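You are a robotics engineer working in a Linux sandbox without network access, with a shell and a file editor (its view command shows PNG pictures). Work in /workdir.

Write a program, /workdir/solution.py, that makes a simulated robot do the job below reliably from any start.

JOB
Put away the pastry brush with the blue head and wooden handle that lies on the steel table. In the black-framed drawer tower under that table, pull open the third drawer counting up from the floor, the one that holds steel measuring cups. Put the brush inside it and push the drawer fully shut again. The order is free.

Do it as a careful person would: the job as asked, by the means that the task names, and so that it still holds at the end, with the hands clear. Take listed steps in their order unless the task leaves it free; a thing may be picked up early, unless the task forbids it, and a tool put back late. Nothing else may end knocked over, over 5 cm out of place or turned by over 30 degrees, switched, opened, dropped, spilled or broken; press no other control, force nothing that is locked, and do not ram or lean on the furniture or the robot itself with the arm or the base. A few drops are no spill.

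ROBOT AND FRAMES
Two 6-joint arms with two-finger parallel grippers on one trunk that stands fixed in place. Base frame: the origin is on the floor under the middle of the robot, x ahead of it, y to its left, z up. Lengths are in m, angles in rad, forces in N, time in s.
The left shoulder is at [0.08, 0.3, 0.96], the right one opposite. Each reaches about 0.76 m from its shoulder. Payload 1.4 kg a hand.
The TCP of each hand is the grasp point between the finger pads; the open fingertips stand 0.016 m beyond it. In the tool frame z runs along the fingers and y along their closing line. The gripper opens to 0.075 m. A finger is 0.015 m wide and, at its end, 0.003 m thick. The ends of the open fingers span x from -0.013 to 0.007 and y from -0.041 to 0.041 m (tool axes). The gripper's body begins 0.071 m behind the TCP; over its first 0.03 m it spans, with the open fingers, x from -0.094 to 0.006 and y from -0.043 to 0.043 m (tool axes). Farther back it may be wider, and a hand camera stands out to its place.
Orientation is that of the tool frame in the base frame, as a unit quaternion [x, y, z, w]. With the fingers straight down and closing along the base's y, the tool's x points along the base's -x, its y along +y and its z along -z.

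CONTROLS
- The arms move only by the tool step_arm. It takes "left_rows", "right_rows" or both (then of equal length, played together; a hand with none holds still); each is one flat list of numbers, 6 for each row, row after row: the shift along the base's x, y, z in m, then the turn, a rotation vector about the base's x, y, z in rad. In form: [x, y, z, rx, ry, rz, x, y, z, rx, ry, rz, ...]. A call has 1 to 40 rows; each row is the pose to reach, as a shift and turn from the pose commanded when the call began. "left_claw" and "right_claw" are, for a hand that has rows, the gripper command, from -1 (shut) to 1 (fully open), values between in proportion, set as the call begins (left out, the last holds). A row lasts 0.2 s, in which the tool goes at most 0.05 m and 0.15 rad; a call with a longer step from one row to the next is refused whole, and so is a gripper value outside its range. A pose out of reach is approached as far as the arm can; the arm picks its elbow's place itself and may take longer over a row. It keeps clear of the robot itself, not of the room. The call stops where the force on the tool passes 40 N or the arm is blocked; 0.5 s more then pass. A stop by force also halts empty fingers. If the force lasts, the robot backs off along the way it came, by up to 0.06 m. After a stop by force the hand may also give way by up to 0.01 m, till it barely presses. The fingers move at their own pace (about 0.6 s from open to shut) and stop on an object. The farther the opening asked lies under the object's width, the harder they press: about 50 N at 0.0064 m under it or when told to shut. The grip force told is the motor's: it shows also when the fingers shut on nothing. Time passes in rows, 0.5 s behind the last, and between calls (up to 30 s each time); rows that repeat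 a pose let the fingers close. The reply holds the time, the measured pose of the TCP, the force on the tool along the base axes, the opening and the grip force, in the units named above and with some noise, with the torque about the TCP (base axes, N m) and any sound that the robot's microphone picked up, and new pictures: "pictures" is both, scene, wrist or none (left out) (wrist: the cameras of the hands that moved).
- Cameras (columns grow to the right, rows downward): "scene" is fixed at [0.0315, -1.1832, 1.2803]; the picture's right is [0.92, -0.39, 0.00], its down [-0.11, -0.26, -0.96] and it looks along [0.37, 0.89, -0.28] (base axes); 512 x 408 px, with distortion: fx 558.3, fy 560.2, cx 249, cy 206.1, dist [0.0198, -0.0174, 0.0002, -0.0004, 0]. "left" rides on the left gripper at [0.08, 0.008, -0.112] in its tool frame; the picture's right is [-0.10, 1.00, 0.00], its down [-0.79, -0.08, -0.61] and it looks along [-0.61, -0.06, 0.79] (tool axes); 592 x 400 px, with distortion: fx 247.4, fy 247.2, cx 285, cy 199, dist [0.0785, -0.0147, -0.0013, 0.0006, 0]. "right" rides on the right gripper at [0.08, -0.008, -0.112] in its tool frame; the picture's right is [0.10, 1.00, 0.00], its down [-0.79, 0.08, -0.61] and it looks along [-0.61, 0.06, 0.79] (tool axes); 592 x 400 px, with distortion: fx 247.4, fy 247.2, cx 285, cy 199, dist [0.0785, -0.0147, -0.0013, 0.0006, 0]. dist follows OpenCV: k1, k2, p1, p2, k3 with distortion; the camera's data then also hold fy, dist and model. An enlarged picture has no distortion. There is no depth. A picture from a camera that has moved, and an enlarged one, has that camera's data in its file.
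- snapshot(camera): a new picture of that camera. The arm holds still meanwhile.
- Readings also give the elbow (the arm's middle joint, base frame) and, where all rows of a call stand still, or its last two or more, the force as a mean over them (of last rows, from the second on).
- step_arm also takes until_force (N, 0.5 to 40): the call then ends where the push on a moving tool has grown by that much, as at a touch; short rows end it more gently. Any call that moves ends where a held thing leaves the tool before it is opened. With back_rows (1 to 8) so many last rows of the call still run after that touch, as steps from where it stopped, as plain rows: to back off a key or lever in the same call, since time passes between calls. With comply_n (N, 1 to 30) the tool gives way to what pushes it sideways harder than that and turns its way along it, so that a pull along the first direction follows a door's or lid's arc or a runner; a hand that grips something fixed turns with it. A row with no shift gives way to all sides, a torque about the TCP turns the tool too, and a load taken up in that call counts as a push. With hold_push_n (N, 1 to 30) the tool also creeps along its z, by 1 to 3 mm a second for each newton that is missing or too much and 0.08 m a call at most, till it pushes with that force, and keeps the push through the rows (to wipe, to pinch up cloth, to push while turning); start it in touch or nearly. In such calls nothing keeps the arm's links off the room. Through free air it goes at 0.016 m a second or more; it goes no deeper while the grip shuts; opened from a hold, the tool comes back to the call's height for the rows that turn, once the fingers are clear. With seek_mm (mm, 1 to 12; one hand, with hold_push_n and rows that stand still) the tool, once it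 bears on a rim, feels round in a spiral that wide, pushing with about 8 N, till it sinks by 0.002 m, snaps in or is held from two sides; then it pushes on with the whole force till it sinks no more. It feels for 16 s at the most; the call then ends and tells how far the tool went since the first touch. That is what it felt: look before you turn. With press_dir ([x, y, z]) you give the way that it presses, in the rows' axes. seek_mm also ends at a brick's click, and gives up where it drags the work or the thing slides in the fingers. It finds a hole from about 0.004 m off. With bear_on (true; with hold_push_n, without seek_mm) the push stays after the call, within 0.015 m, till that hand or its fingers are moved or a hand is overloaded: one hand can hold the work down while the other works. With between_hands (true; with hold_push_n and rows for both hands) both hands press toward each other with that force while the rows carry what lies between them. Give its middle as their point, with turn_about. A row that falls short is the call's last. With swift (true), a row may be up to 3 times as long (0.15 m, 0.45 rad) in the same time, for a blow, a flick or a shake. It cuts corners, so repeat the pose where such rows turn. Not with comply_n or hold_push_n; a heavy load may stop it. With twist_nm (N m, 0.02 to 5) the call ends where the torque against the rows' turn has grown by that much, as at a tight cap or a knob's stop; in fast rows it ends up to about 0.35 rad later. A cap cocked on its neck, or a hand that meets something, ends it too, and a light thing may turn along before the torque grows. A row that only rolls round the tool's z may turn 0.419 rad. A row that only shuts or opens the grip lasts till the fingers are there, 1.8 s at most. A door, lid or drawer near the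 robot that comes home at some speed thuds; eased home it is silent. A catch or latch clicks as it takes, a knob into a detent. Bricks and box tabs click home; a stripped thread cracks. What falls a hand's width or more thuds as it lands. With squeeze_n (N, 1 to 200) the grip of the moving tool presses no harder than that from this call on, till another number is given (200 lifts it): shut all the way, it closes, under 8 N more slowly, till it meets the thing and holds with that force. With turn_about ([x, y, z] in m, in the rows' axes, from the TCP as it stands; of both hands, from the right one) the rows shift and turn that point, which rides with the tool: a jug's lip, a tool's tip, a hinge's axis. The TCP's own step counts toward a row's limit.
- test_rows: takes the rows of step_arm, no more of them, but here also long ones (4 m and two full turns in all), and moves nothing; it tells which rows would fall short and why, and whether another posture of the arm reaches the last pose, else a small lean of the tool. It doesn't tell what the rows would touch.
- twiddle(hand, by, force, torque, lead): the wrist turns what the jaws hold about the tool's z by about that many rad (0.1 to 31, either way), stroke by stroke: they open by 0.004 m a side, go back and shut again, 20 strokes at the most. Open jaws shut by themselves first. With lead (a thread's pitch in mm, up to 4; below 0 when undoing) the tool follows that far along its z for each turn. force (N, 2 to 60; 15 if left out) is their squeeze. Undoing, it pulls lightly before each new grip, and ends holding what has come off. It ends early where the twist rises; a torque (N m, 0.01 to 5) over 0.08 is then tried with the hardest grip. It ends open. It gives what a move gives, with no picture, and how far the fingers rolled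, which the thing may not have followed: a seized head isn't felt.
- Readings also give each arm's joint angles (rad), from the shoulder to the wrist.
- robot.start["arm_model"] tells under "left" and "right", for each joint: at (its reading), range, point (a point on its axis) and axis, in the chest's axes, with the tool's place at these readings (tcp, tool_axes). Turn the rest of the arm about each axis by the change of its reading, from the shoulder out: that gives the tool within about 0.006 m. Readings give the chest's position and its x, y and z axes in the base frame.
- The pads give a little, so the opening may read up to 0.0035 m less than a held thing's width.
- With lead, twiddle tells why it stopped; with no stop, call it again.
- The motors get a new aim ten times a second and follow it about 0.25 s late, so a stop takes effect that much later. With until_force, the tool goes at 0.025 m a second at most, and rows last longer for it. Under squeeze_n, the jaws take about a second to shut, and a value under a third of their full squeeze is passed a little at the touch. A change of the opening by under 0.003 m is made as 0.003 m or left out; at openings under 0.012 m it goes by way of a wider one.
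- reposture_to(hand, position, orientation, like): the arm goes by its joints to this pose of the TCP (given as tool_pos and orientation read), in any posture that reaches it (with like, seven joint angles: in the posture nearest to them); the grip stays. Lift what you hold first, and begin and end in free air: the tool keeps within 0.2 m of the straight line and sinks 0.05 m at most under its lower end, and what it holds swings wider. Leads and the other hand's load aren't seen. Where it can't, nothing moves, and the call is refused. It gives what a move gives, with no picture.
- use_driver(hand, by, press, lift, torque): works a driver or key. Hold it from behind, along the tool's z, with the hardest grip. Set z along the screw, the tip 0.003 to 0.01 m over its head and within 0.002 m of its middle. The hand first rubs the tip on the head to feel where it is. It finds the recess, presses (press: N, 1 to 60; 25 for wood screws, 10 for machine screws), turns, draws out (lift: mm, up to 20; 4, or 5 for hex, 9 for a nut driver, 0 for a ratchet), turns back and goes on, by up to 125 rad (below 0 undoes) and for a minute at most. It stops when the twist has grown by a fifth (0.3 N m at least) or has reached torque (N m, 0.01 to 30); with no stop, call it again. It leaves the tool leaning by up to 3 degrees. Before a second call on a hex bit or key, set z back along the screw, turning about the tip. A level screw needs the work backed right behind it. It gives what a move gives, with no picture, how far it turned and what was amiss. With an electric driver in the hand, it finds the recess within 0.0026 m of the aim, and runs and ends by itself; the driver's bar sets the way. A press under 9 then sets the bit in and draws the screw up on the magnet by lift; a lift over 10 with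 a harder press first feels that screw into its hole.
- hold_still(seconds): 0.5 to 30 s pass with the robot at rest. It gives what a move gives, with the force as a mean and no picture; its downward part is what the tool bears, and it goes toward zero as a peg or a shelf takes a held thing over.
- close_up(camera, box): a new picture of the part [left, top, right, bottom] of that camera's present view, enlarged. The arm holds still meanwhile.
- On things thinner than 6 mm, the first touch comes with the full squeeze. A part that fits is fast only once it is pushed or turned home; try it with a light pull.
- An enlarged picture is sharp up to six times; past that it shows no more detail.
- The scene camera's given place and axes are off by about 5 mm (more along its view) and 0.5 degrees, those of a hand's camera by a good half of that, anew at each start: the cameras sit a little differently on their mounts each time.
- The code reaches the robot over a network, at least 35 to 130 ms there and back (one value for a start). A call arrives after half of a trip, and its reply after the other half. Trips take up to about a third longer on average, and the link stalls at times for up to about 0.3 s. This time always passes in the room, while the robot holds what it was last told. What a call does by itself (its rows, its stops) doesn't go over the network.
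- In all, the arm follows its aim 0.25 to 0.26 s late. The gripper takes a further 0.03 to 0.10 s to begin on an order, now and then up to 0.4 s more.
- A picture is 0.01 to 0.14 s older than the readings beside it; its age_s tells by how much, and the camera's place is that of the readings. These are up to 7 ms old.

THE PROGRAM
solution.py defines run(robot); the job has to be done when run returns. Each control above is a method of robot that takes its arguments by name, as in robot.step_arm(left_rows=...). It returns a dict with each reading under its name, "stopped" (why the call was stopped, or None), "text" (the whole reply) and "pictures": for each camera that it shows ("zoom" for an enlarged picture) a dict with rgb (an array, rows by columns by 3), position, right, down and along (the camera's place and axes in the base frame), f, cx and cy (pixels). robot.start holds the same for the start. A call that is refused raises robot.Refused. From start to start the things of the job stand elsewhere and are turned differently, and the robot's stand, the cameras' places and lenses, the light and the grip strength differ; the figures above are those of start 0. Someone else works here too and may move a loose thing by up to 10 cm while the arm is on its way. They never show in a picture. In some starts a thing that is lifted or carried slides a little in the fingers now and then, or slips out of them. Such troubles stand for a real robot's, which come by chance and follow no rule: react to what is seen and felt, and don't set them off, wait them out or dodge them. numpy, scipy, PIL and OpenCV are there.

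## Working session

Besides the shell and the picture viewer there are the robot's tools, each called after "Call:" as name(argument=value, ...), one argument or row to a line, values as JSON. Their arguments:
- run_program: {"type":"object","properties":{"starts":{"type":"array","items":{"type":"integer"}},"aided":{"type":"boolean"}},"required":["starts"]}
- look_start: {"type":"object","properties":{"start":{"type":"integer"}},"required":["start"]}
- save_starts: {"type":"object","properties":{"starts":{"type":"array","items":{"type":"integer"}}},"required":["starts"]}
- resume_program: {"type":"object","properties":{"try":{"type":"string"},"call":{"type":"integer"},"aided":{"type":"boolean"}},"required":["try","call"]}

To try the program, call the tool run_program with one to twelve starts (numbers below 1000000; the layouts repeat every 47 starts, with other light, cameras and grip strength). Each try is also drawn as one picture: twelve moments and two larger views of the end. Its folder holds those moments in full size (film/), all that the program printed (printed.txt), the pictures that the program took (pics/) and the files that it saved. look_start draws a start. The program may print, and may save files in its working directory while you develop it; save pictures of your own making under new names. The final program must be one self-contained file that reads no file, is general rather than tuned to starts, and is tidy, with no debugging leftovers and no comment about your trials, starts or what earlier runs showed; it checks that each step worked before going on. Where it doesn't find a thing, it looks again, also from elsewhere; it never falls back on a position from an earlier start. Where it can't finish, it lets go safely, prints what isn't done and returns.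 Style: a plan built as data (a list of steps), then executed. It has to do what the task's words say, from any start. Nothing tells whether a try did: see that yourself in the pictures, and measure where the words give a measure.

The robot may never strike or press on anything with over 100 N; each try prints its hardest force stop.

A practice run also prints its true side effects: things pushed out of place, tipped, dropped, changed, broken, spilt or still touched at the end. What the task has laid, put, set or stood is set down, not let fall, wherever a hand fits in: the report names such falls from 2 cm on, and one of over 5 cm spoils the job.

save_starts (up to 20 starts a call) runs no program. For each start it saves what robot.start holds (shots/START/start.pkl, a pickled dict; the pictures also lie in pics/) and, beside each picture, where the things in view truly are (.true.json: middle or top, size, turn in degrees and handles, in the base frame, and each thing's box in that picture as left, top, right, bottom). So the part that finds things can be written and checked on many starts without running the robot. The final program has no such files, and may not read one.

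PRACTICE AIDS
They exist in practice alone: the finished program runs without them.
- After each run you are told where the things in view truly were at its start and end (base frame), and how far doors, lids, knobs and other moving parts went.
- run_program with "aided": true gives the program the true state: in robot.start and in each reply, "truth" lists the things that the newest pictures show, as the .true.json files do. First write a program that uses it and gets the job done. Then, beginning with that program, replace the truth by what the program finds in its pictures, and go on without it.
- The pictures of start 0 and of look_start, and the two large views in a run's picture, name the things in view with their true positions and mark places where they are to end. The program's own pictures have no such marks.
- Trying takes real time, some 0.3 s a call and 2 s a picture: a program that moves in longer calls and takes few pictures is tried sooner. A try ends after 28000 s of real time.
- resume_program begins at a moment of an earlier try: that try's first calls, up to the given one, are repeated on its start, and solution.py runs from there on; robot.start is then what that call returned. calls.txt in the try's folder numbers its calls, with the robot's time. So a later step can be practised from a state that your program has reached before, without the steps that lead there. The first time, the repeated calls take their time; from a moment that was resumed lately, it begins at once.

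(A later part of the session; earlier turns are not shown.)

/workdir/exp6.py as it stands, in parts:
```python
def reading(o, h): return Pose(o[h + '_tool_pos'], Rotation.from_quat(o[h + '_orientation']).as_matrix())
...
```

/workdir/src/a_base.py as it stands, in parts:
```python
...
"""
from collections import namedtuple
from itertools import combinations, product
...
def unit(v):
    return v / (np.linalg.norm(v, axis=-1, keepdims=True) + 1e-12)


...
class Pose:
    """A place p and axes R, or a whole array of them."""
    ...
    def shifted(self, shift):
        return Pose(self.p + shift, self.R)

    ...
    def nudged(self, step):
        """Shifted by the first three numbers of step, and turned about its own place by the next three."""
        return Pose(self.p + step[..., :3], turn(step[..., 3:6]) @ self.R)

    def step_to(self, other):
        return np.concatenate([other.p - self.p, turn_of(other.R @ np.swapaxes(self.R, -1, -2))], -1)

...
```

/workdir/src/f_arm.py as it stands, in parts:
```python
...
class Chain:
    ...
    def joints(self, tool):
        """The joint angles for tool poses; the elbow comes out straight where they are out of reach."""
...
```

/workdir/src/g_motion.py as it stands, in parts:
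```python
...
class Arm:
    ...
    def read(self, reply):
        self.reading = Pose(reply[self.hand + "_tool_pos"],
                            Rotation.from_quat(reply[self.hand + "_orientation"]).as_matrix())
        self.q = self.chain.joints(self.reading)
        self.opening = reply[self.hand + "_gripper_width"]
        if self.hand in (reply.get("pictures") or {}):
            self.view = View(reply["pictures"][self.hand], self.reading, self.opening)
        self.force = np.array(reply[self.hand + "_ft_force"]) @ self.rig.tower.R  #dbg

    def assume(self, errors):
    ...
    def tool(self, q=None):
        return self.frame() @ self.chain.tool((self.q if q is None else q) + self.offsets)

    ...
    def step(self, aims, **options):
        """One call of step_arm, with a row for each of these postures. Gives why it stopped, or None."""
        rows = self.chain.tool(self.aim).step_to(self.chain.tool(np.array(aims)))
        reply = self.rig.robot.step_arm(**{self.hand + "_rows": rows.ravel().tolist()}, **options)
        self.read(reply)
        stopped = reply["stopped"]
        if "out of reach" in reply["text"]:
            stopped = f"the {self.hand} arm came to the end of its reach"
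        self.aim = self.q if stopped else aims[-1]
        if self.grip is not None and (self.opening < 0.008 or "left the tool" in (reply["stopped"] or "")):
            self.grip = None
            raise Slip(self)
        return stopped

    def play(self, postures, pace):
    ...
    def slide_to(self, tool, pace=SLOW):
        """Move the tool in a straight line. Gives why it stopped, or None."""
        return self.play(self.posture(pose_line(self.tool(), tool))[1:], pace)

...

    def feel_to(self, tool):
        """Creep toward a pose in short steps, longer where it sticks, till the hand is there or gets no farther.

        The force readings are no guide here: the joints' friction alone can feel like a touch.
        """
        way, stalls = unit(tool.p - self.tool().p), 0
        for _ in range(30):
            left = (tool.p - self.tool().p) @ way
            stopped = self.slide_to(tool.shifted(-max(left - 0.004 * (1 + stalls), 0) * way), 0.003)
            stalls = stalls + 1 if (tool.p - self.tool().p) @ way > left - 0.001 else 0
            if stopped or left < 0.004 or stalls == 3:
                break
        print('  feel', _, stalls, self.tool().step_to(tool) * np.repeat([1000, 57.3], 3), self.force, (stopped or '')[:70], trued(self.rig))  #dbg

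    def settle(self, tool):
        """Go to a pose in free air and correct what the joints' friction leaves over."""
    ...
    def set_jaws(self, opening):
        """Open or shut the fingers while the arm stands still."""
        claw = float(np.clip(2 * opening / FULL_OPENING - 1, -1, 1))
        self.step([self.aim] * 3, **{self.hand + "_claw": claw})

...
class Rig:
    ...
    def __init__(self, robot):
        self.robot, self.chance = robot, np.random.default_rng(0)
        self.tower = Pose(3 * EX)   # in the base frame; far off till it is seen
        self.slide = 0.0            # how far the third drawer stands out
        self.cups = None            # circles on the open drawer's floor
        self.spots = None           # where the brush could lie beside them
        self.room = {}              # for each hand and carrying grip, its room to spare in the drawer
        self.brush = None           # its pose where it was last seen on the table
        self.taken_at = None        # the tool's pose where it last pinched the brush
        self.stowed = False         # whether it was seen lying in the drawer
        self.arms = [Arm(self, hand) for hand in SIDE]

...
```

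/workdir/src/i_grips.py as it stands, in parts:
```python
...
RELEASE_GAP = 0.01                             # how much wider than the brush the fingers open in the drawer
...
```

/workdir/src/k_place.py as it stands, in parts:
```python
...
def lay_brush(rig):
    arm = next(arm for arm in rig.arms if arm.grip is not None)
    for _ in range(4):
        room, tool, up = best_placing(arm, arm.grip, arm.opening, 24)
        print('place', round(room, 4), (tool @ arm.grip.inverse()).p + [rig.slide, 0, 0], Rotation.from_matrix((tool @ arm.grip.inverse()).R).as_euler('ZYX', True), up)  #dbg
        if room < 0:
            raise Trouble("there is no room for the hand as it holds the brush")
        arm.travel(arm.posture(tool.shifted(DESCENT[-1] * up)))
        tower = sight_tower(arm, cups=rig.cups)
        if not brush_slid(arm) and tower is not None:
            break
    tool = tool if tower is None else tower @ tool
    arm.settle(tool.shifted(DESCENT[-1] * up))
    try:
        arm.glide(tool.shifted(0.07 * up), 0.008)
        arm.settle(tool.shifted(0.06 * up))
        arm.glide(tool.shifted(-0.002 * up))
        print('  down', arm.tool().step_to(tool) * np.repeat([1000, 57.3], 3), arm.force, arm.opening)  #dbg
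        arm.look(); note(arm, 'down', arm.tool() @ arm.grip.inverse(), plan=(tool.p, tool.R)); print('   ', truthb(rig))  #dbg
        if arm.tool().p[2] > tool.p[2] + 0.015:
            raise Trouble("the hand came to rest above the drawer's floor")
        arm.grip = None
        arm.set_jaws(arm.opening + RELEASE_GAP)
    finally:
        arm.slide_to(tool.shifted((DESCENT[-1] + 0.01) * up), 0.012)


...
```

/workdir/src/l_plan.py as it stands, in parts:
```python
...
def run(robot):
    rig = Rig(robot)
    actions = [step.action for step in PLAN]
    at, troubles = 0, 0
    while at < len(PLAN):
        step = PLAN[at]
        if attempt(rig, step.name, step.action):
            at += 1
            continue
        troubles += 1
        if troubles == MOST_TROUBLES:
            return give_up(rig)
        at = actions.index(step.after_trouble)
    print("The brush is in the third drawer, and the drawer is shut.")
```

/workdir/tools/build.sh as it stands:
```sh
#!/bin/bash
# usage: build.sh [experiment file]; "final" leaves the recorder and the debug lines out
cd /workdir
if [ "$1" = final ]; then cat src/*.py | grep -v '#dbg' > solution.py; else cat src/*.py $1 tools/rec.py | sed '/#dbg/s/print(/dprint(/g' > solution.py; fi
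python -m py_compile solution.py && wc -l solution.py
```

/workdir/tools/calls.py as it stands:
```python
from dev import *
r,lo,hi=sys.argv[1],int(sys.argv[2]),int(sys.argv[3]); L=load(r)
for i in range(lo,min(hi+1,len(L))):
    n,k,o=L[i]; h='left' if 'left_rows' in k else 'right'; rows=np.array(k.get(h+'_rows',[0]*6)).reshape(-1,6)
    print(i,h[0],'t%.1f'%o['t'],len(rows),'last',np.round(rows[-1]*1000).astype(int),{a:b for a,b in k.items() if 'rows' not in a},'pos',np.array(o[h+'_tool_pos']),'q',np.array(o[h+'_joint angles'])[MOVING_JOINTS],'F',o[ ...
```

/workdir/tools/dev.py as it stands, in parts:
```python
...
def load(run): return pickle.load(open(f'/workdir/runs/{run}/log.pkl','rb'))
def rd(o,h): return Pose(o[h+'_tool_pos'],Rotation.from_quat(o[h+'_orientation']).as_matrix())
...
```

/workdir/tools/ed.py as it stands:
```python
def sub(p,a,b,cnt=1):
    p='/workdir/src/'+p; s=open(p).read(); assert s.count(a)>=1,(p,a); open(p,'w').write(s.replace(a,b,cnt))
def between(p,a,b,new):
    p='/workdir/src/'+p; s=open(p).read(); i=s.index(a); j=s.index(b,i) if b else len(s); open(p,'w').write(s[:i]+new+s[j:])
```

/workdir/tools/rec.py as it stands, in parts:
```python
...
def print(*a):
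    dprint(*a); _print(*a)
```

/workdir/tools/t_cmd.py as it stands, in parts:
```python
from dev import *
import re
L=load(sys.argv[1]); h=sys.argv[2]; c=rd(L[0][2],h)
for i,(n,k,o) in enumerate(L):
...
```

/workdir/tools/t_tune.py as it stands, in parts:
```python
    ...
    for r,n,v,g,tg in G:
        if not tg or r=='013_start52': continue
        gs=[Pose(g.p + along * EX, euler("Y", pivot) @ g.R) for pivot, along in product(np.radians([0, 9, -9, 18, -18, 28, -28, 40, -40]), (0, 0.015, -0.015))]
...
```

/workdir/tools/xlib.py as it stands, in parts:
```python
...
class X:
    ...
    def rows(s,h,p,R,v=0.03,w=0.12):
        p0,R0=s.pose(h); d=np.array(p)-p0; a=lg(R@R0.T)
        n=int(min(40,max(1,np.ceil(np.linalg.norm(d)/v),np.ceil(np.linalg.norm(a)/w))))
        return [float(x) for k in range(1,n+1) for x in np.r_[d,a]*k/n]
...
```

```bash
cd /workdir/tools; python calls.py 026_start118 26 28 | cut -c1-200; python calls.py 022_start76 26 27 | cut -c1-200; python calls.py 026_start114 19 26 | cut -c1-200;  python calls.py 026_start114 93 100 | cut -c1-200; python calls.py 026_start111 79 84 | cut -c1-200; grep -h "feel" ../runs/02[36]*/dbg.txt | grep -v "feel 2 3" | sed 's/stopped.*limit/STOP/' | awk '{gsub(/[\[\]]/," "); printf "n%s s%s left%.0f F%.0f,%.0f | ", $2,$3,$4,$10,$12}'
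```

```text
26 l t70.3 3 last [0 0 0 0 0 0] {'left_claw': -1.0} pos [0.593 0.03  0.598] q [ 0.677  1.709  0.927 -0.349  2.147 -1.108] F [-6.3, 2.7, 5.4] w 0.0098 57.4  
27 l t75.7 24 last [-275  -10   11  -22  600   -9] {} pos [0.33  0.025 0.599] q [ 1.002  1.197  1.794 -0.08   1.922 -0.572] F [3.2, -3.1, -5.8] w 0.0098 57.4  
28 l t77.1 3 last [0 0 0 0 0 0] {'left_claw': -0.1466666666666666} pos [0.33  0.027 0.598] q [ 1.     1.197  1.794 -0.079  1.92  -0.572] F [1.1, -0.1, -0.9] w 0.0317 0.1  
26 l t74.5 24 last [-275   -9   15  -12  589    1] {} pos [0.332 0.034 0.597] q [ 0.991  1.208  1.773 -0.03   1.93  -0.59 ] F [3.7, -0.9, -4.5] w 0.0096 54.4  
27 l t76.0 3 last [0 0 0 0 0 0] {'left_claw': -0.1466666666666666} pos [0.332 0.035 0.597] q [ 0.99   1.208  1.773 -0.028  1.93  -0.592] F [0.3, 0.2, 0.4] w 0.0317 0.0  
19 l t48.7 5 last [ 2 -3 -3  0  0 10] {} pos [0.683 0.131 0.603] q [ 0.237  1.696  1.044 -0.628  1.723  1.696] F [-4.5, 1.1, 4.9] w 0.0316 0.0  
20 l t50.5 6 last [ 2  4 -3 -6  6  3] {} pos [0.685 0.133 0.598] q [ 0.234  1.717  1.009 -0.606  1.723  1.7  ] F [-5.3, 1.7, 4.8] w 0.0316 0.0  
21 l t52.2 5 last [ 5 -1  0  4 -7 -8] {} pos [0.69  0.132 0.599] q [ 0.232  1.737  0.962 -0.586  1.717  1.698] F [-5.7, 0.5, 5.7] w 0.0316 0.0  
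22 l t53.8 5 last [ 3  0 -3  5  1 -2] {} pos [0.693 0.132 0.597] q [ 0.23   1.758  0.923 -0.569  1.717  1.698] F [-6.2, 0.9, 4.8] w 0.0316 0.0  
23 l t55.5 5 last [ 3  0 -2  1  1  0] {} pos [0.697 0.132 0.594] q [ 0.229  1.784  0.867 -0.539  1.716  1.698] F [-5.4, 0.9, 4.6] w 0.0316 0.0  
24 l t56.9 5 last [ 4  0 -2  2  0 -3] {} pos [0.698 0.132 0.594] q [ 0.229  1.796  0.857 -0.555  1.714  1.693] F [-5.2, 1.5, 2.5] w 0.0316 0.1 stopped in row 5 (left hand): the force on the tool passe
25 l t58.3 3 last [0 0 0 0 0 0] {'left_claw': -1.0} pos [0.698 0.132 0.593] q [ 0.229  1.796  0.857 -0.55   1.714  1.696] F [-3.2, 1.3, 1.7] w 0.0097 60.4  
26 l t63.8 24 last [-283    2   -3   10  205    8] {} pos [0.422 0.128 0.59 ] q [ 0.454  1.44   2.21  -1.306  1.838  1.895] F [7.5, -2.1, -3.8] w 0.0097 60.4  
93 l t231.9 5 last [  4   2   4 -11 -16  -2] {} pos [0.695 0.207 0.593] q [ 0.11   1.719  1.021 -0.613  1.698  1.637] F [-7.2, -0.3, 6.5] w 0.0015 0.0  
94 l t234.0 7 last [ 2 -2  1  2 -3  1] {} pos [0.696 0.206 0.593] q [ 0.112  1.721  1.012 -0.606  1.696  1.637] F [-7.2, 1.1, 5.4] w 0.0015 0.1  
95 l t236.2 8 last [ 4  4 -3  6 17  8] {} pos [0.701 0.207 0.593] q [ 0.108  1.737  0.965 -0.572  1.698  1.641] F [-7.0, 0.4, 6.2] w 0.0015 0.1  
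96 l t238.1 6 last [  3  -3   4   9 -17 -12] {} pos [0.702 0.206 0.593] q [ 0.11   1.738  0.962 -0.571  1.698  1.634] F [-5.4, 0.4, 4.9] w 0.0015 0.0  
97 l t240.1 7 last [ 3  2 -3 -4 15  4] {} pos [0.706 0.207 0.593] q [ 0.108  1.751  0.925 -0.541  1.698  1.63 ] F [-13.5, 1.6, 8.7] w 0.0015 0.0  
98 l t242.1 7 last [  0  -1   2  -7 -14   0] {} pos [0.705 0.206 0.592] q [ 0.106  1.754  0.922 -0.545  1.688  1.634] F [-15.7, 1.4, 10.9] w 0.0015 0.0  
99 l t244.1 8 last [ 2 -1 -3  9 13  2] {} pos [0.705 0.204 0.592] q [ 0.106  1.759  0.922 -0.555  1.676  1.637] F [-2.0, 0.2, 0.5] w 0.0015 0.0 stopped in row 7 (left hand): the force on the tool pass
100 l t245.3 3 last [0 0 0 0 0 0] {'left_claw': -0.9466666666666667} pos [0.705 0.204 0.592] q [ 0.106  1.759  0.92  -0.553  1.676  1.637] F [-3.8, 0.2, 2.3] w 0.0015 0.0  
79 l t209.8 6 last [  4   0   4  -3 -12   5] {} pos [0.657 0.147 0.576] q [ 0.243  1.738  1.145 -0.791  1.801  1.662] F [-3.9, 1.1, 1.1] w 0.0026 0.0  
80 l t212.1 9 last [ -4   3 -14  10  31   4] {} pos [0.662 0.147 0.575] q [ 0.243  1.747  1.112 -0.761  1.805  1.663] F [-6.7, 1.1, 6.4] w 0.0026 0.6  
81 l t213.9 6 last [  2  -1   3   0 -12 -10] {} pos [0.662 0.147 0.575] q [ 0.239  1.751  1.108 -0.768  1.798  1.658] F [-8.5, 0.9, 6.0] w 0.0026 0.1  
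82 l t216.1 8 last [ 2  2 -3  3 12  9] {} pos [0.662 0.148 0.574] q [ 0.239  1.758  1.098 -0.766  1.796  1.658] F [-21.6, 3.1, 14.5] w 0.0027 0.7  
83 l t218.7 11 last [ 4  1 -1  7  6  2] {} pos [0.662 0.147 0.574] q [ 0.239  1.768  1.096 -0.789  1.791  1.66 ] F [-4.8, 0.1, 3.4] w 0.0026 0.1 stopped in row 11 (left hand): the force on the tool pa
84 l t219.9 3 last [0 0 0 0 0 0] {'left_claw': -0.9466666666666667} pos [0.661 0.147 0.573] q [ 0.239  1.768  1.096 -0.787  1.791  1.66 ] F [-7.4, 1.2, 5.0] w 0.0026 0.1  
n7 s1 left3 F-9,7 | n14 s3 left39 F-14,10 | n7 s1 left4 F-9,7 | n14 s3 left42 F-16,11 | n6 s1 left1 F-7,7 | n11 s3 left41 F-18,10 | n6 s0 left-0 F-5,5 | n17 s3 left35 F-17,12 | n6 s0 left1 F-5,6 | n14 s3 left37 F-17,12 | n7 s3 left4 F-11,8 | n11 s3 left43 F-15,10 | n7 s3 left7 F-18,12 | n16 s3 left46 F-22,13 | n6 s0 left-0 F-4,5 | n14 s3 left38 F-18,14 | n8 s0 left3 F-5,4 | n13 s3 left42 F-15,10 | n6 s1 left1 F-9,7 | n13 s3 left37 F-12,6 | n7 s0 left0 F-4,5 | n15 s3 left35 F-23,16 | n9 s3 left6 F-10,5 | n16 s3 left34 F-16,9 | n7 s1 left4 F-11,8 | n13 s3 left40 F-25,15 | n7 s0 left3 F-9,7 | n13 s3 left40 F-24,12 | n8 s1 left5 F-8,2 | n13 s3 left41 F-5,3 | n6 s1 left2 F-8,7 | n11 s3 left39 F-18,10 | n6 s0 left-0 F-5,5 | n12 s3 left35 F-21,14 | n6 s1 left3 F-5,2 | n10 s2 left41 F-2,0 | n6 s0 left-0 F-6,6 | n15 s3 left33 F-24,15 | n6 s0 left-1 F-7,7 | n11 s3 left38 F-17,8 | n6 s0 left0 F-6,6 | n17 s3 left37 F-15,10 | n7 s1 left2 F-6,7 | n6 s1 left1 F-9,8 | n14 s3 left37 F-18,12 | n8 s3 left4 F-6,2 | n19 s3 left32 F-17,12 | 
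```

```bash
cd /workdir; cat > solution.py <<'E'
def run(robot):
    def tell(o):
        print(o["t"], o["right_tool_pos"], o["right_gripper_width"], o["right_grip_force"], [(t["centre"], t["tilt"]) for t in o["truth"] if t["name"] == "pastry brush" and t["centre"][2]>0.8], (o["stopped"] or "")[:70])
    tell(robot.step_arm(right_rows=[0] * 6, pictures="wrist"))
    robot.close_up(camera="right", box=[235, 90, 355, 230])
    for k in range(7):
        o = robot.step_arm(right_rows=[-0.002, 0, 0.006, 0, 0, 0, -0.004, 0, 0.012, 0, 0, 0], pictures="wrist")
        tell(o)
        if o["stopped"]: break
E
```

```text
(no output)
```

Call:
resume_program(
  try="026_start117",
  call=42,
  aided=true,
)

```text
start 117: the program ran to its end; ended at 138 s after 9 calls; force stops 0; side effects: chest brush is still touched; picture: runs/027_start117/film.png
truly, at the start (base frame, m): third tower drawer middle [0.8, 0.086, 0.541], slid to 0.0 (shut 0.0, open 0.27); pastry brush middle [0.619, -0.036, 0.906], turned 40.0 degrees; small tray middle [0.693, 0.435, 0.912], turned -93.0 degrees; mug middle [0.753, 0.376, 0.948], turned -90.0 degrees; glass jar middle [0.65, -0.38, 0.58], turned -90.0 degrees
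truly, at the end (base frame, m): third tower drawer middle [0.537, 0.086, 0.541], slid to 0.2634 (shut 0.0, open 0.27); pastry brush middle [0.59, -0.038, 0.96], turned 40.0 degrees; inside of the third tower drawer top [0.541, 0.086, 0.518], turned -90.0 degrees; small tray middle [0.693, 0.435, 0.912], turned -93.0 degrees; mug middle [0.753, 0.376, 0.948], turned -90.0 degrees; measuring cup middle [0.506, 0.146, 0.544], turned 8.0 degrees; measuring cup middle [0.526, 0.016, 0.544], turned 10.0 degrees
truly, parts that move: third tower drawer slides from 0 (shut) to 270 (open) mm: 0 at the start, 0 to 264.4 on the way, 263.4 at the end; top tower drawer slides from 0 (shut) to 270 (open) mm: 0 at the start, 0 to 0 on the way, 0 at the end; fourth tower drawer slides from 0 (shut) to 270 (open) mm: 0 at the start, 0 to 0 on the way, 0 at the end; second tower drawer slides from 0 (shut) to 270 (open) mm: 0 at the start, 0 to 0 on the way, 0 at the end
131.1 [0.557, -0.0878, 0.9133] 0.0163 59.9 [([0.618, -0.034, 0.906], 0)] 
132.2 [0.5563, -0.087, 0.9138] 0.0163 60.0 [([0.618, -0.034, 0.906], 0)] 
133.3 [0.5524, -0.0881, 0.9164] 0.0163 60.2 [([0.614, -0.036, 0.906], 1)] 
134.3 [0.5432, -0.0906, 0.9238] 0.0173 0.3 [([0.604, -0.038, 0.91], 3)] 
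135.3 [0.5393, -0.091, 0.9352] 0.0163 60.4 [([0.6, -0.039, 0.921], 3)] 
136.4 [0.5358, -0.0908, 0.9486] 0.0163 59.8 [([0.597, -0.038, 0.935], 3)] 
137.4 [0.5319, -0.0901, 0.9615] 0.0163 60.4 [([0.593, -0.038, 0.948], 3)] 
138.4 [0.529, -0.0905, 0.973] 0.0163 60.1 [([0.59, -0.038, 0.96], 3)]
```

```bash
cd /workdir/tools; cat > e1.py <<'E'
from ed import *
sub('a_base.py','from collections import namedtuple','import re\nfrom collections import namedtuple')
between('g_motion.py','        stopped = reply["stopped"]\n','        if self.grip is not None and (self.opening','''        stopped = reply["stopped"]
        self.aim = self.q if stopped else aims[-1]
        short = re.search(r"out of reach.*row (\\d+).*short by ([\\d.]+) m", reply["text"])
        if short and not stopped:   # the command then rests at the nearest pose to that row that the arm can take
            stopped = f"the {self.hand} arm came to the end of its reach"
            asked = self.chain.tool(aims[int(short[1]) - 1]).p
            miss = min(np.linalg.norm(self.reading.p - asked), float(short[2]))
            self.aim = self.chain.joints(Pose(asked + miss * unit(self.reading.p - asked), self.reading.R))
''')
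sub('g_motion.py','''"left the tool" in (reply["stopped"] or "")''','''"left the tool" in (stopped or "")''')
sub('g_motion.py','''        self.force = np.array(reply[self.hand + "_ft_force"]) @ self.rig.tower.R  #dbg
''','')
sub('g_motion.py','''        self.opening = reply[self.hand + "_gripper_width"]
''','''        self.opening, self.force = reply[self.hand + "_gripper_width"], np.array(reply[self.hand + "_ft_force"])
''')
between('g_motion.py','    def feel_to','        print(\'  feel\'','''    def feel_to(self, tool):
        """Creep toward a pose in short steps, longer where it sticks, till the hand is there or gets no farther.

        The force alone is no guide here, since the joints' friction can feel like a touch.
        """
        way, stalls, forces = unit(tool.p - self.tool().p), 0, []
        for _ in range(30):
            left = (tool.p - self.tool().p) @ way
            stopped = self.slide_to(tool.shifted(-max(left - 0.004 * (1 + stalls), 0) * way), 0.003)
            stalls = stalls + 1 if (tool.p - self.tool().p) @ way > left - 0.001 else 0
            forces.append(self.force)
            pressing = np.linalg.norm(self.force - np.median(forces, 0)) > 8
            if stopped or left < 0.004 or stalls == 3 or stalls and pressing:
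                break
''')
sub('g_motion.py','''        self.stowed = False         # whether it was seen lying in the drawer
''','''        self.set_down = False       # whether it was let go on the drawer's floor
        self.stowed = False         # whether it was seen lying in the drawer
''')
sub('k_place.py','''        arm.grip = None
        arm.set_jaws(arm.opening + RELEASE_GAP)
''','''        arm.grip, rig.set_down = None, True
        arm.set_jaws(arm.opening + RELEASE_GAP)
''')
sub('l_plan.py','''    print("The brush is in the third drawer, and the drawer is shut.")''','''    print("The brush is in the third drawer, and the drawer is shut.")
    if not rig.set_down:
        print("Not done as asked: the brush fell into the drawer and was not set down.")''')
E
python e1.py; cat > t_cmd4.py <<'E'
from dev import *
for r,h in (('013_start52','right'),('013_start80','left'),('020_start53','right'),('022_start76','left'),('026_start118','left')):
    L=load(r); idx=[i for i,(n,k,o) in enumerate(L) if h+'_rows' in k]; c=rd(L[0][2],h); out=[]; watch=0
    for i in idx:
        n,k,o=L[i]; rows=np.array(k[h+'_rows']).reshape(-1,6); c0=c; c=c.nudged(rows[-1]); m=rd(o,h)
        short = re.search(r"out of reach.*row (\d+).*short by ([\d.]+) m", o["text"])
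        if o['stopped']: c=m
        elif short:
            asked=c0.nudged(rows[int(short[1])-1]).p; c=Pose(asked+min(np.linalg.norm(m.p-asked),float(short[2]))*unit(m.p-asked),m.R); watch=3; out.append(f'[{i}]')
        elif watch: watch-=1; out.append(str(np.round(m.step_to(c)*np.repeat([1000,57.3],3)).astype(int)))
    print(r,*out[:14])
E
python t_cmd4.py; cat > t_feel.py <<'E'
from dev import *
# replays the creeps: at which step would the new rule end, and how far did the hand get afterwards?
for d in sorted(glob.glob('/workdir/runs/02[236]*')):
    r=d.split('/')[-1]; L=load(r); T=open(d+'/dbg.txt').read().split('\n'); s=r
    a=[int(l.split()[-1]) for l in T if l.startswith('== push')][0]
    ns=[int(l.split()[1]) for l in T if l.startswith('  feel')]; n=ns[1]+1
    h='left' if 'left_rows' in L[a+3][1] else 'right'
    e=next(i for i in range(a+3,len(L)) if h+'_claw' in L[i][1] and i>a+3)
    P=np.array([L[i][2][h+'_tool_pos'] for i in range(e-n-1,e)]); F=np.array([L[i][2][h+'_ft_force'] for i in range(e-n,e)])
    way=unit((P[-1]-P[0])*[1,1,0]); dx=np.diff(P@way)
    k=next((k for k in range(n) if dx[k]<0.001 and np.linalg.norm(F[k]-np.median(F[:k+1],0))>8),n-1)
    print(r[4:],f'{k}/{n-1} rest {1000*dx[k+1:].sum():.1f} F {np.linalg.norm(F[k]):.0f}',end=' | ')
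E
python t_feel.py
```

```text
013_start52 [52] [53] [ 1 -1 -1  0  0  0]
013_start80 [14] [-2  1  0  0  0  0] [-2  1  0  0  0  0] [17] [ 1 -2  2  0 -1  0] [ 1 -2  2  0 -1  0] [ 1 -2  2  0 -1  0] [21] [ 1 -2 -2  0 -2  0] [ 1 -2 -2  0 -2  0] [ 1 -2 -2  0 -2  0] [25] [ 0 -4  4 -1 -2  0] [ 0 -4  4 -1 -2  0]
020_start53 [37] [ 2 -1 -3  0  0  0] [ 2 -3 -1  0  0  0] [ 2 -2 -1  0  0  0] [46] [ 0 -1  2  0  0  0] [ 0 -1  2  0  0  0] [ 2  0  0  0  0 -1] [69] [70] [71] [72] [73] [74]
022_start76 [27] [ 0 -1  5  0  0  0] [-2  2  2 -1  0  0]
026_start118 [28] [ 0 -4  6  0 -1  0] [ 0 -5  5  0  0  0] [ 3  0  5 -1  0  0]
start103 11/12 rest 0.2 F 22 | start61 14/18 rest 0.8 F 13 | start62 13/14 rest -0.1 F 18 | start63 13/14 rest 0.1 F 17 | start64 18/19 rest 0.2 F 23 | start65 11/12 rest 0.3 F 18 | start70 10/10 rest 0.0 F 20 | start71 11/12 rest 0.8 F 15 | start76 13/14 rest 0.6 F 15 | start83 12/13 rest 0.9 F 15 | start97 18/19 rest 0.4 F 14 | start99 13/13 rest 0.0 F 24 | start100 13/14 rest 0.3 F 14 | start101 13/14 rest 0.2 F 15 | start102 10/11 rest 0.4 F 17 | start104 16/17 rest 0.5 F 17 | start105 13/14 rest 0.1 F 16 | start106 10/11 rest 0.1 F 12 | start107 15/16 rest -0.1 F 17 | start108 13/14 rest 0.2 F 15 | start130 13/13 rest 0.0 F 18 | start83 12/13 rest 0.7 F 14 | start95 14/15 rest 0.3 F 20 | start96 15/16 rest 0.6 F 14 | start109 12/13 rest 0.1 F 22 | start110 12/13 rest 0.4 F 20 | start111 12/13 rest -0.6 F 26 | start112 10/11 rest 0.8 F 16 | start113 10/12 rest 0.5 F 15 | start114 9/10 rest -0.1 F 19 | start115 14/15 rest 0.2 F 22 | start116 10/11 rest 0.5 F 18 | start117 16/17 rest 0.3 F 10 | start118 2/2 rest 0.0 F 2 | start120 13/14 rest 0.0 F 14 | start121 19/19 rest 0.0 F 21 | 
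```

```bash
cd /workdir/tools; sed -i "s/print(r\[4:\],.*/print([[t['now'] for t in L[j][2]['truth'] if t['name']=='third tower drawer'] for j in (e-n+k-1,e-n+k)],end=' ')/" t_feel.py; python t_feel.py; cd ..; tools/build.sh
```

```text
[[-0.0], [-0.0]] [[-0.0], [-0.0]] [[-0.0], [-0.0]] [[-0.0], [-0.0]] [[-0.0], [-0.0]] [[-0.0], [-0.0]] [[-0.0], [-0.0]] [[-0.0], [-0.0]] [[-0.0], [-0.0]] [[-0.0], [-0.0]] [[-0.0], [-0.0]] [[-0.0], [-0.0]] [[-0.0], [-0.0]] [[-0.0], [-0.0]] [[-0.0], [-0.0]] [[-0.0], [-0.0]] [[-0.0], [-0.0]] [[-0.0], [-0.0]] [[-0.0], [-0.0]] [[-0.0], [-0.0]] [[-0.0], [-0.0]] [[-0.0], [-0.0]] [[-0.0], [-0.0]] [[-0.0], [-0.0]] [[-0.0], [-0.0]] [[-0.0], [-0.0]] [[-0.0], [-0.0]] [[-0.0], [-0.0]] [[0.0001], [-0.0]] [[-0.0], [-0.0]] [[-0.0], [-0.0]] [[-0.0], [-0.0]] [[0.0005], [-0.0]] [[0.0404], [0.0404]] [[0.0007], [-0.0]] [[-0.0], [-0.0]] 1685 solution.py
```

Call:
run_program(
  starts=[118,122,123,124,125,126,128,129,141,144,145,146],
  aided=true,
)

```text
start 118: the program ran to its end; ended at 253 s after 104 calls; force stops 0; side effects: none; picture: runs/028_start118/film.png
truly, at the start (base frame, m): third tower drawer middle [0.8, 0.036, 0.541], slid to 0.0 (shut 0.0, open 0.27); pastry brush middle [0.571, -0.082, 0.906], turned 32.0 degrees; small tray middle [0.758, 0.385, 0.912], turned -93.0 degrees; glass jar middle [0.65, -0.43, 0.58], turned -90.0 degrees; mug middle [0.818, 0.326, 0.948], turned -90.0 degrees
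truly, at the end (base frame, m): third tower drawer middle [0.8, 0.036, 0.541], slid to -0.0 (shut 0.0, open 0.27); small tray middle [0.758, 0.385, 0.912], turned -93.0 degrees; glass jar middle [0.65, -0.43, 0.58], turned -90.0 degrees; mug middle [0.818, 0.326, 0.948], turned -90.0 degrees
truly, parts that move: third tower drawer slides from 0 (shut) to 270 (open) mm: 0 at the start, 0 to 263.6 on the way, -0 at the end; fourth tower drawer slides from 0 (shut) to 270 (open) mm: 0 at the start, 0 to 0 on the way, 0 at the end; top tower drawer slides from 0 (shut) to 270 (open) mm: 0 at the start, 0 to 0 on the way, 0 at the end; second tower drawer slides from 0 (shut) to 270 (open) mm: 0 at the start, 0 to 0 on the way, 0 at the end
The brush is in the third drawer, and the drawer is shut.

start 122: the program ran to its end; ended at 268 s after 109 calls; force stops 0; side effects: none; picture: runs/028_start122/film.png
truly, at the start (base frame, m): third tower drawer middle [0.8, 0.086, 0.541], slid to 0.0 (shut 0.0, open 0.27); pastry brush middle [0.617, 0.004, 0.906], turned 4.0 degrees; small tray middle [0.773, 0.435, 0.912], turned -93.0 degrees; glass jar middle [0.65, -0.38, 0.58], turned -90.0 degrees; mug middle [0.833, 0.376, 0.948], turned -90.0 degrees
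truly, at the end (base frame, m): third tower drawer middle [0.8, 0.086, 0.541], slid to -0.0 (shut 0.0, open 0.27); small tray middle [0.773, 0.435, 0.912], turned -93.0 degrees; glass jar middle [0.65, -0.38, 0.58], turned -90.0 degrees; mug middle [0.833, 0.376, 0.948], turned -90.0 degrees
truly, parts that move: third tower drawer slides from 0 (shut) to 270 (open) mm: 0 at the start, 0 to 267.4 on the way, -0 at the end; top tower drawer slides from 0 (shut) to 270 (open) mm: 0 at the start, 0 to 0 on the way, 0 at the end; fourth tower drawer slides from 0 (shut) to 270 (open) mm: 0 at the start, 0 to 0 on the way, 0 at the end; second tower drawer slides from 0 (shut) to 270 (open) mm: 0 at the start, 0 to 0 on the way, 0 at the end
The brush slipped out of the fingers; looking for it again.
The brush is in the third drawer, and the drawer is shut.

start 123: the program ran to its end; ended at 208 s after 80 calls; force stops 0; side effects: none; picture: runs/028_start123/film.png
truly, at the start (base frame, m): third tower drawer middle [0.8, -0.014, 0.541], slid to 0.0 (shut 0.0, open 0.27); pastry brush middle [0.719, -0.127, 0.906], turned -168.0 degrees; small tray middle [0.752, 0.335, 0.912], turned -93.0 degrees; mug middle [0.812, 0.276, 0.948], turned -90.0 degrees; glass jar middle [0.65, -0.48, 0.58], turned -90.0 degrees
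truly, at the end (base frame, m): third tower drawer middle [0.8, -0.014, 0.541], slid to -0.0 (shut 0.0, open 0.27); pastry brush middle [0.77, -0.026, 0.524], turned -178.0 degrees; small tray middle [0.752, 0.335, 0.912], turned -93.0 degrees; mug middle [0.812, 0.276, 0.948], turned -90.0 degrees; glass jar middle [0.65, -0.48, 0.58], turned -90.0 degrees
truly, parts that move: third tower drawer slides from 0 (shut) to 270 (open) mm: 0 at the start, 0 to 264.8 on the way, -0 at the end; fourth tower drawer slides from 0 (shut) to 270 (open) mm: 0 at the start, 0 to 0 on the way, 0 at the end; top tower drawer slides from 0 (shut) to 270 (open) mm: 0 at the start, 0 to 0 on the way, 0 at the end; second tower drawer slides from 0 (shut) to 270 (open) mm: 0 at the start, 0 to 0 on the way, 0 at the end
The brush is in the third drawer, and the drawer is shut.

start 124: the program ran to its end; ended at 252 s after 97 calls; force stops 0; side effects: none; picture: runs/028_start124/film.png
truly, at the start (base frame, m): third tower drawer middle [0.85, 0.086, 0.541], slid to 0.0 (shut 0.0, open 0.27); pastry brush middle [0.649, -0.008, 0.906], turned -82.0 degrees; small tray middle [0.786, 0.435, 0.912], turned -93.0 degrees; glass jar middle [0.7, -0.38, 0.58], turned -90.0 degrees
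truly, at the end (base frame, m): third tower drawer middle [0.85, 0.086, 0.541], slid to -0.0 (shut 0.0, open 0.27); small tray middle [0.786, 0.435, 0.912], turned -93.0 degrees; glass jar middle [0.7, -0.38, 0.58], turned -90.0 degrees
truly, parts that move: third tower drawer slides from 0 (shut) to 270 (open) mm: 0 at the start, 0 to 266.4 on the way, -0 at the end; top tower drawer slides from 0 (shut) to 270 (open) mm: 0 at the start, 0 to 0 on the way, 0 at the end; fourth tower drawer slides from 0 (shut) to 270 (open) mm: 0 at the start, 0 to 0 on the way, 0 at the end; second tower drawer slides from 0 (shut) to 270 (open) mm: 0 at the start, 0 to 0 on the way, 0 at the end
The brush is in the third drawer, and the drawer is shut.

start 125: the program ran to its end; ended at 249 s after 102 calls; force stops 0; side effects: none; picture: runs/028_start125/film.png
truly, at the start (base frame, m): third tower drawer middle [0.85, 0.036, 0.541], slid to 0.0 (shut 0.0, open 0.27); pastry brush middle [0.657, -0.171, 0.906], turned 63.0 degrees; small tray middle [0.68, 0.313, 0.912], turned -93.0 degrees; mug middle [0.74, 0.254, 0.948], turned -90.0 degrees
truly, at the end (base frame, m): third tower drawer middle [0.85, 0.036, 0.541], slid to -0.0 (shut 0.0, open 0.27); small tray middle [0.68, 0.313, 0.912], turned -93.0 degrees; mug middle [0.74, 0.254, 0.948], turned -90.0 degrees
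truly, parts that move: third tower drawer slides from 0 (shut) to 270 (open) mm: 0 at the start, 0 to 268.5 on the way, -0 at the end; top tower drawer slides from 0 (shut) to 270 (open) mm: 0 at the start, 0 to 0 on the way, 0 at the end; fourth tower drawer slides from 0 (shut) to 270 (open) mm: 0 at the start, 0 to 0 on the way, 0 at the end; second tower drawer slides from 0 (shut) to 270 (open) mm: 0 at the start, 0 to 0 on the way, 0 at the end
The brush is in the third drawer, and the drawer is shut.

start 126: the program ran to its end; ended at 249 s after 100 calls; force stops 0; side effects: none; picture: runs/028_start126/film.png
truly, at the start (base frame, m): third tower drawer middle [0.85, 0.086, 0.541], slid to 0.0 (shut 0.0, open 0.27); pastry brush middle [0.597, -0.053, 0.906], turned 120.0 degrees; small tray middle [0.68, 0.354, 0.912], turned -93.0 degrees; mug middle [0.74, 0.295, 0.948], turned -90.0 degrees; glass jar middle [0.7, -0.38, 0.58], turned -90.0 degrees
truly, at the end (base frame, m): third tower drawer middle [0.849, 0.086, 0.541], slid to 0.0011 (shut 0.0, open 0.27); pastry brush middle [0.808, 0.085, 0.524], turned -172.0 degrees; small tray middle [0.68, 0.354, 0.912], turned -93.0 degrees; mug middle [0.74, 0.295, 0.948], turned -90.0 degrees; glass jar middle [0.7, -0.38, 0.58], turned -90.0 degrees
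truly, parts that move: third tower drawer slides from 0 (shut) to 270 (open) mm: 0 at the start, 0 to 263.4 on the way, 1.1 at the end; top tower drawer slides from 0 (shut) to 270 (open) mm: 0 at the start, 0 to 0 on the way, 0 at the end; fourth tower drawer slides from 0 (shut) to 270 (open) mm: 0 at the start, 0 to 0 on the way, 0 at the end; second tower drawer slides from 0 (shut) to 270 (open) mm: 0 at the start, 0 to 0 on the way, 0 at the end
The brush is in the third drawer, and the drawer is shut.

start 128: the program ran to its end; ended at 318 s after 120 calls; force stops 0; side effects: none; picture: runs/028_start128/film.png
truly, at the start (base frame, m): third tower drawer middle [0.8, -0.014, 0.541], slid to 0.0 (shut 0.0, open 0.27); pastry brush middle [0.718, -0.111, 0.906], turned 130.0 degrees; small tray middle [0.719, 0.335, 0.912], turned -93.0 degrees; mug middle [0.779, 0.276, 0.948], turned -90.0 degrees; glass jar middle [0.65, -0.48, 0.58], turned -90.0 degrees
truly, at the end (base frame, m): third tower drawer middle [0.8, -0.014, 0.541], slid to -0.0 (shut 0.0, open 0.27); pastry brush middle [0.756, -0.028, 0.524], turned -178.0 degrees; small tray middle [0.719, 0.335, 0.912], turned -93.0 degrees; mug middle [0.779, 0.276, 0.948], turned -90.0 degrees; glass jar middle [0.65, -0.48, 0.58], turned -90.0 degrees
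truly, parts that move: third tower drawer slides from 0 (shut) to 270 (open) mm: 0 at the start, 0 to 270 on the way, -0 at the end; fourth tower drawer slides from 0 (shut) to 270 (open) mm: 0 at the start, 0 to 0 on the way, 0 at the end; top tower drawer slides from 0 (shut) to 270 (open) mm: 0 at the start, 0 to 0 on the way, 0 at the end; second tower drawer slides from 0 (shut) to 270 (open) mm: 0 at the start, 0 to 0 on the way, 0 at the end
Could not lay the brush in the drawer: the brush slipped out of the fingers.
Could not see that the brush lies inside: the brush is not to be seen in the drawer.
The brush is in the third drawer, and the drawer is shut.

start 129: the program ran to its end; ended at 343 s after 157 calls; force stops 1, the hardest at 40 N; side effects: none; picture: runs/028_start129/film.png
truly, at the start (base frame, m): third tower drawer middle [0.9, 0.086, 0.541], slid to 0.0 (shut 0.0, open 0.27); pastry brush middle [0.8, -0.128, 0.906], turned -131.0 degrees
truly, at the end (base frame, m): third tower drawer middle [0.9, 0.086, 0.541], slid to -0.0 (shut 0.0, open 0.27)
truly, parts that move: third tower drawer slides from 0 (shut) to 270 (open) mm: 0 at the start, 0 to 269.8 on the way, -0 at the end; top tower drawer slides from 0 (shut) to 270 (open) mm: 0 at the start, 0 to 0 on the way, 0 at the end; fourth tower drawer slides from 0 (shut) to 270 (open) mm: 0 at the start, 0 to 0 on the way, 0 at the end; second tower drawer slides from 0 (shut) to 270 (open) mm: 0 at the start, 0 to 0 on the way, 0 at the end
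The brush is in the third drawer, and the drawer is shut.

start 141: the program ran to its end; ended at 283 s after 107 calls; force stops 0; side effects: chest brush was dropped, not set down; pastry brush was let fall 38 cm into its place; picture: runs/028_start141/film.png
truly, at the start (base frame, m): third tower drawer middle [0.8, 0.086, 0.541], slid to 0.0 (shut 0.0, open 0.27); pastry brush middle [0.577, -0.137, 0.906], turned 14.0 degrees; small tray middle [0.681, 0.435, 0.912], turned -93.0 degrees; mug middle [0.741, 0.376, 0.948], turned -90.0 degrees; glass jar middle [0.65, -0.38, 0.58], turned -90.0 degrees
truly, at the end (base frame, m): third tower drawer middle [0.8, 0.086, 0.541], slid to -0.0 (shut 0.0, open 0.27); small tray middle [0.681, 0.435, 0.912], turned -93.0 degrees; mug middle [0.741, 0.376, 0.948], turned -90.0 degrees; glass jar middle [0.65, -0.38, 0.58], turned -90.0 degrees
truly, parts that move: third tower drawer slides from 0 (shut) to 270 (open) mm: 0 at the start, 0 to 264.6 on the way, -0 at the end; fourth tower drawer slides from 0 (shut) to 270 (open) mm: 0 at the start, 0 to 0 on the way, 0 at the end; top tower drawer slides from 0 (shut) to 270 (open) mm: 0 at the start, 0 to 0 on the way, 0 at the end; second tower drawer slides from 0 (shut) to 270 (open) mm: 0 at the start, 0 to 0 on the way, 0 at the end
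Could not lay the brush in the drawer: the brush slipped out of the fingers.
Could not see that the brush lies inside: the brush is not to be seen in the drawer.
Could not lay the brush in the drawer: the brush slipped out of the fingers.
The brush is in the third drawer, and the drawer is shut.
Not done as asked: the brush fell into the drawer and was not set down.

start 144: the program ran to its end; ended at 280 s after 115 calls; force stops 0; side effects: none; picture: runs/028_start144/film.png
truly, at the start (base frame, m): third tower drawer middle [0.8, -0.114, 0.541], slid to 0.0 (shut 0.0, open 0.27); pastry brush middle [0.761, -0.156, 0.906], turned 149.0 degrees; small tray middle [0.829, 0.235, 0.912], turned -93.0 degrees
truly, at the end (base frame, m): third tower drawer middle [0.8, -0.114, 0.541], slid to -0.0 (shut 0.0, open 0.27); pastry brush middle [0.76, -0.129, 0.524], turned -179.0 degrees; small tray middle [0.829, 0.235, 0.912], turned -93.0 degrees
truly, parts that move: third tower drawer slides from 0 (shut) to 270 (open) mm: 0 at the start, 0 to 268.7 on the way, -0 at the end; fourth tower drawer slides from 0 (shut) to 270 (open) mm: 0 at the start, 0 to 0 on the way, 0 at the end; top tower drawer slides from 0 (shut) to 270 (open) mm: 0 at the start, 0 to 0 on the way, 0 at the end; second tower drawer slides from 0 (shut) to 270 (open) mm: 0 at the start, 0 to 0 on the way, 0 at the end
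The brush is in the third drawer, and the drawer is shut.

start 145: the program ran to its end; ended at 255 s after 105 calls; force stops 0; side effects: none; picture: runs/028_start145/film.png
truly, at the start (base frame, m): third tower drawer middle [0.85, 0.036, 0.541], slid to 0.0 (shut 0.0, open 0.27); pastry brush middle [0.696, -0.192, 0.906], turned -46.0 degrees; small tray middle [0.804, 0.385, 0.912], turned -93.0 degrees
truly, at the end (base frame, m): third tower drawer middle [0.85, 0.036, 0.541], slid to -0.0 (shut 0.0, open 0.27); small tray middle [0.804, 0.385, 0.912], turned -93.0 degrees
truly, parts that move: third tower drawer slides from 0 (shut) to 270 (open) mm: 0 at the start, 0 to 266.2 on the way, -0 at the end; top tower drawer slides from 0 (shut) to 270 (open) mm: 0 at the start, 0 to 0 on the way, 0 at the end; fourth tower drawer slides from 0 (shut) to 270 (open) mm: 0 at the start, 0 to 0 on the way, 0 at the end; second tower drawer slides from 0 (shut) to 270 (open) mm: 0 at the start, 0 to 0 on the way, 0 at the end
The brush is in the third drawer, and the drawer is shut.

start 146: the program ran to its end; ended at 237 s after 89 calls; force stops 0; side effects: none; picture: runs/028_start146/film.png
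truly, at the start (base frame, m): third tower drawer middle [0.8, 0.036, 0.541], slid to 0.0 (shut 0.0, open 0.27); pastry brush middle [0.693, -0.152, 0.906], turned -180.0 degrees; small tray middle [0.72, 0.385, 0.912], turned -93.0 degrees; mug middle [0.78, 0.326, 0.948], turned -90.0 degrees; glass jar middle [0.65, -0.43, 0.58], turned -90.0 degrees
truly, at the end (base frame, m): third tower drawer middle [0.8, 0.036, 0.541], slid to -0.0 (shut 0.0, open 0.27); pastry brush middle [0.77, 0.029, 0.524], turned -173.0 degrees; small tray middle [0.72, 0.385, 0.912], turned -93.0 degrees; mug middle [0.78, 0.326, 0.948], turned -90.0 degrees; glass jar middle [0.65, -0.43, 0.58], turned -90.0 degrees
truly, parts that move: third tower drawer slides from 0 (shut) to 270 (open) mm: 0 at the start, 0 to 265.3 on the way, -0 at the end; top tower drawer slides from 0 (shut) to 270 (open) mm: 0 at the start, 0 to 0 on the way, 0 at the end; fourth tower drawer slides from 0 (shut) to 270 (open) mm: 0 at the start, 0 to 0 on the way, 0 at the end; second tower drawer slides from 0 (shut) to 270 (open) mm: 0 at the start, 0 to 0 on the way, 0 at the end
The brush is in the third drawer, and the drawer is shut.
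```

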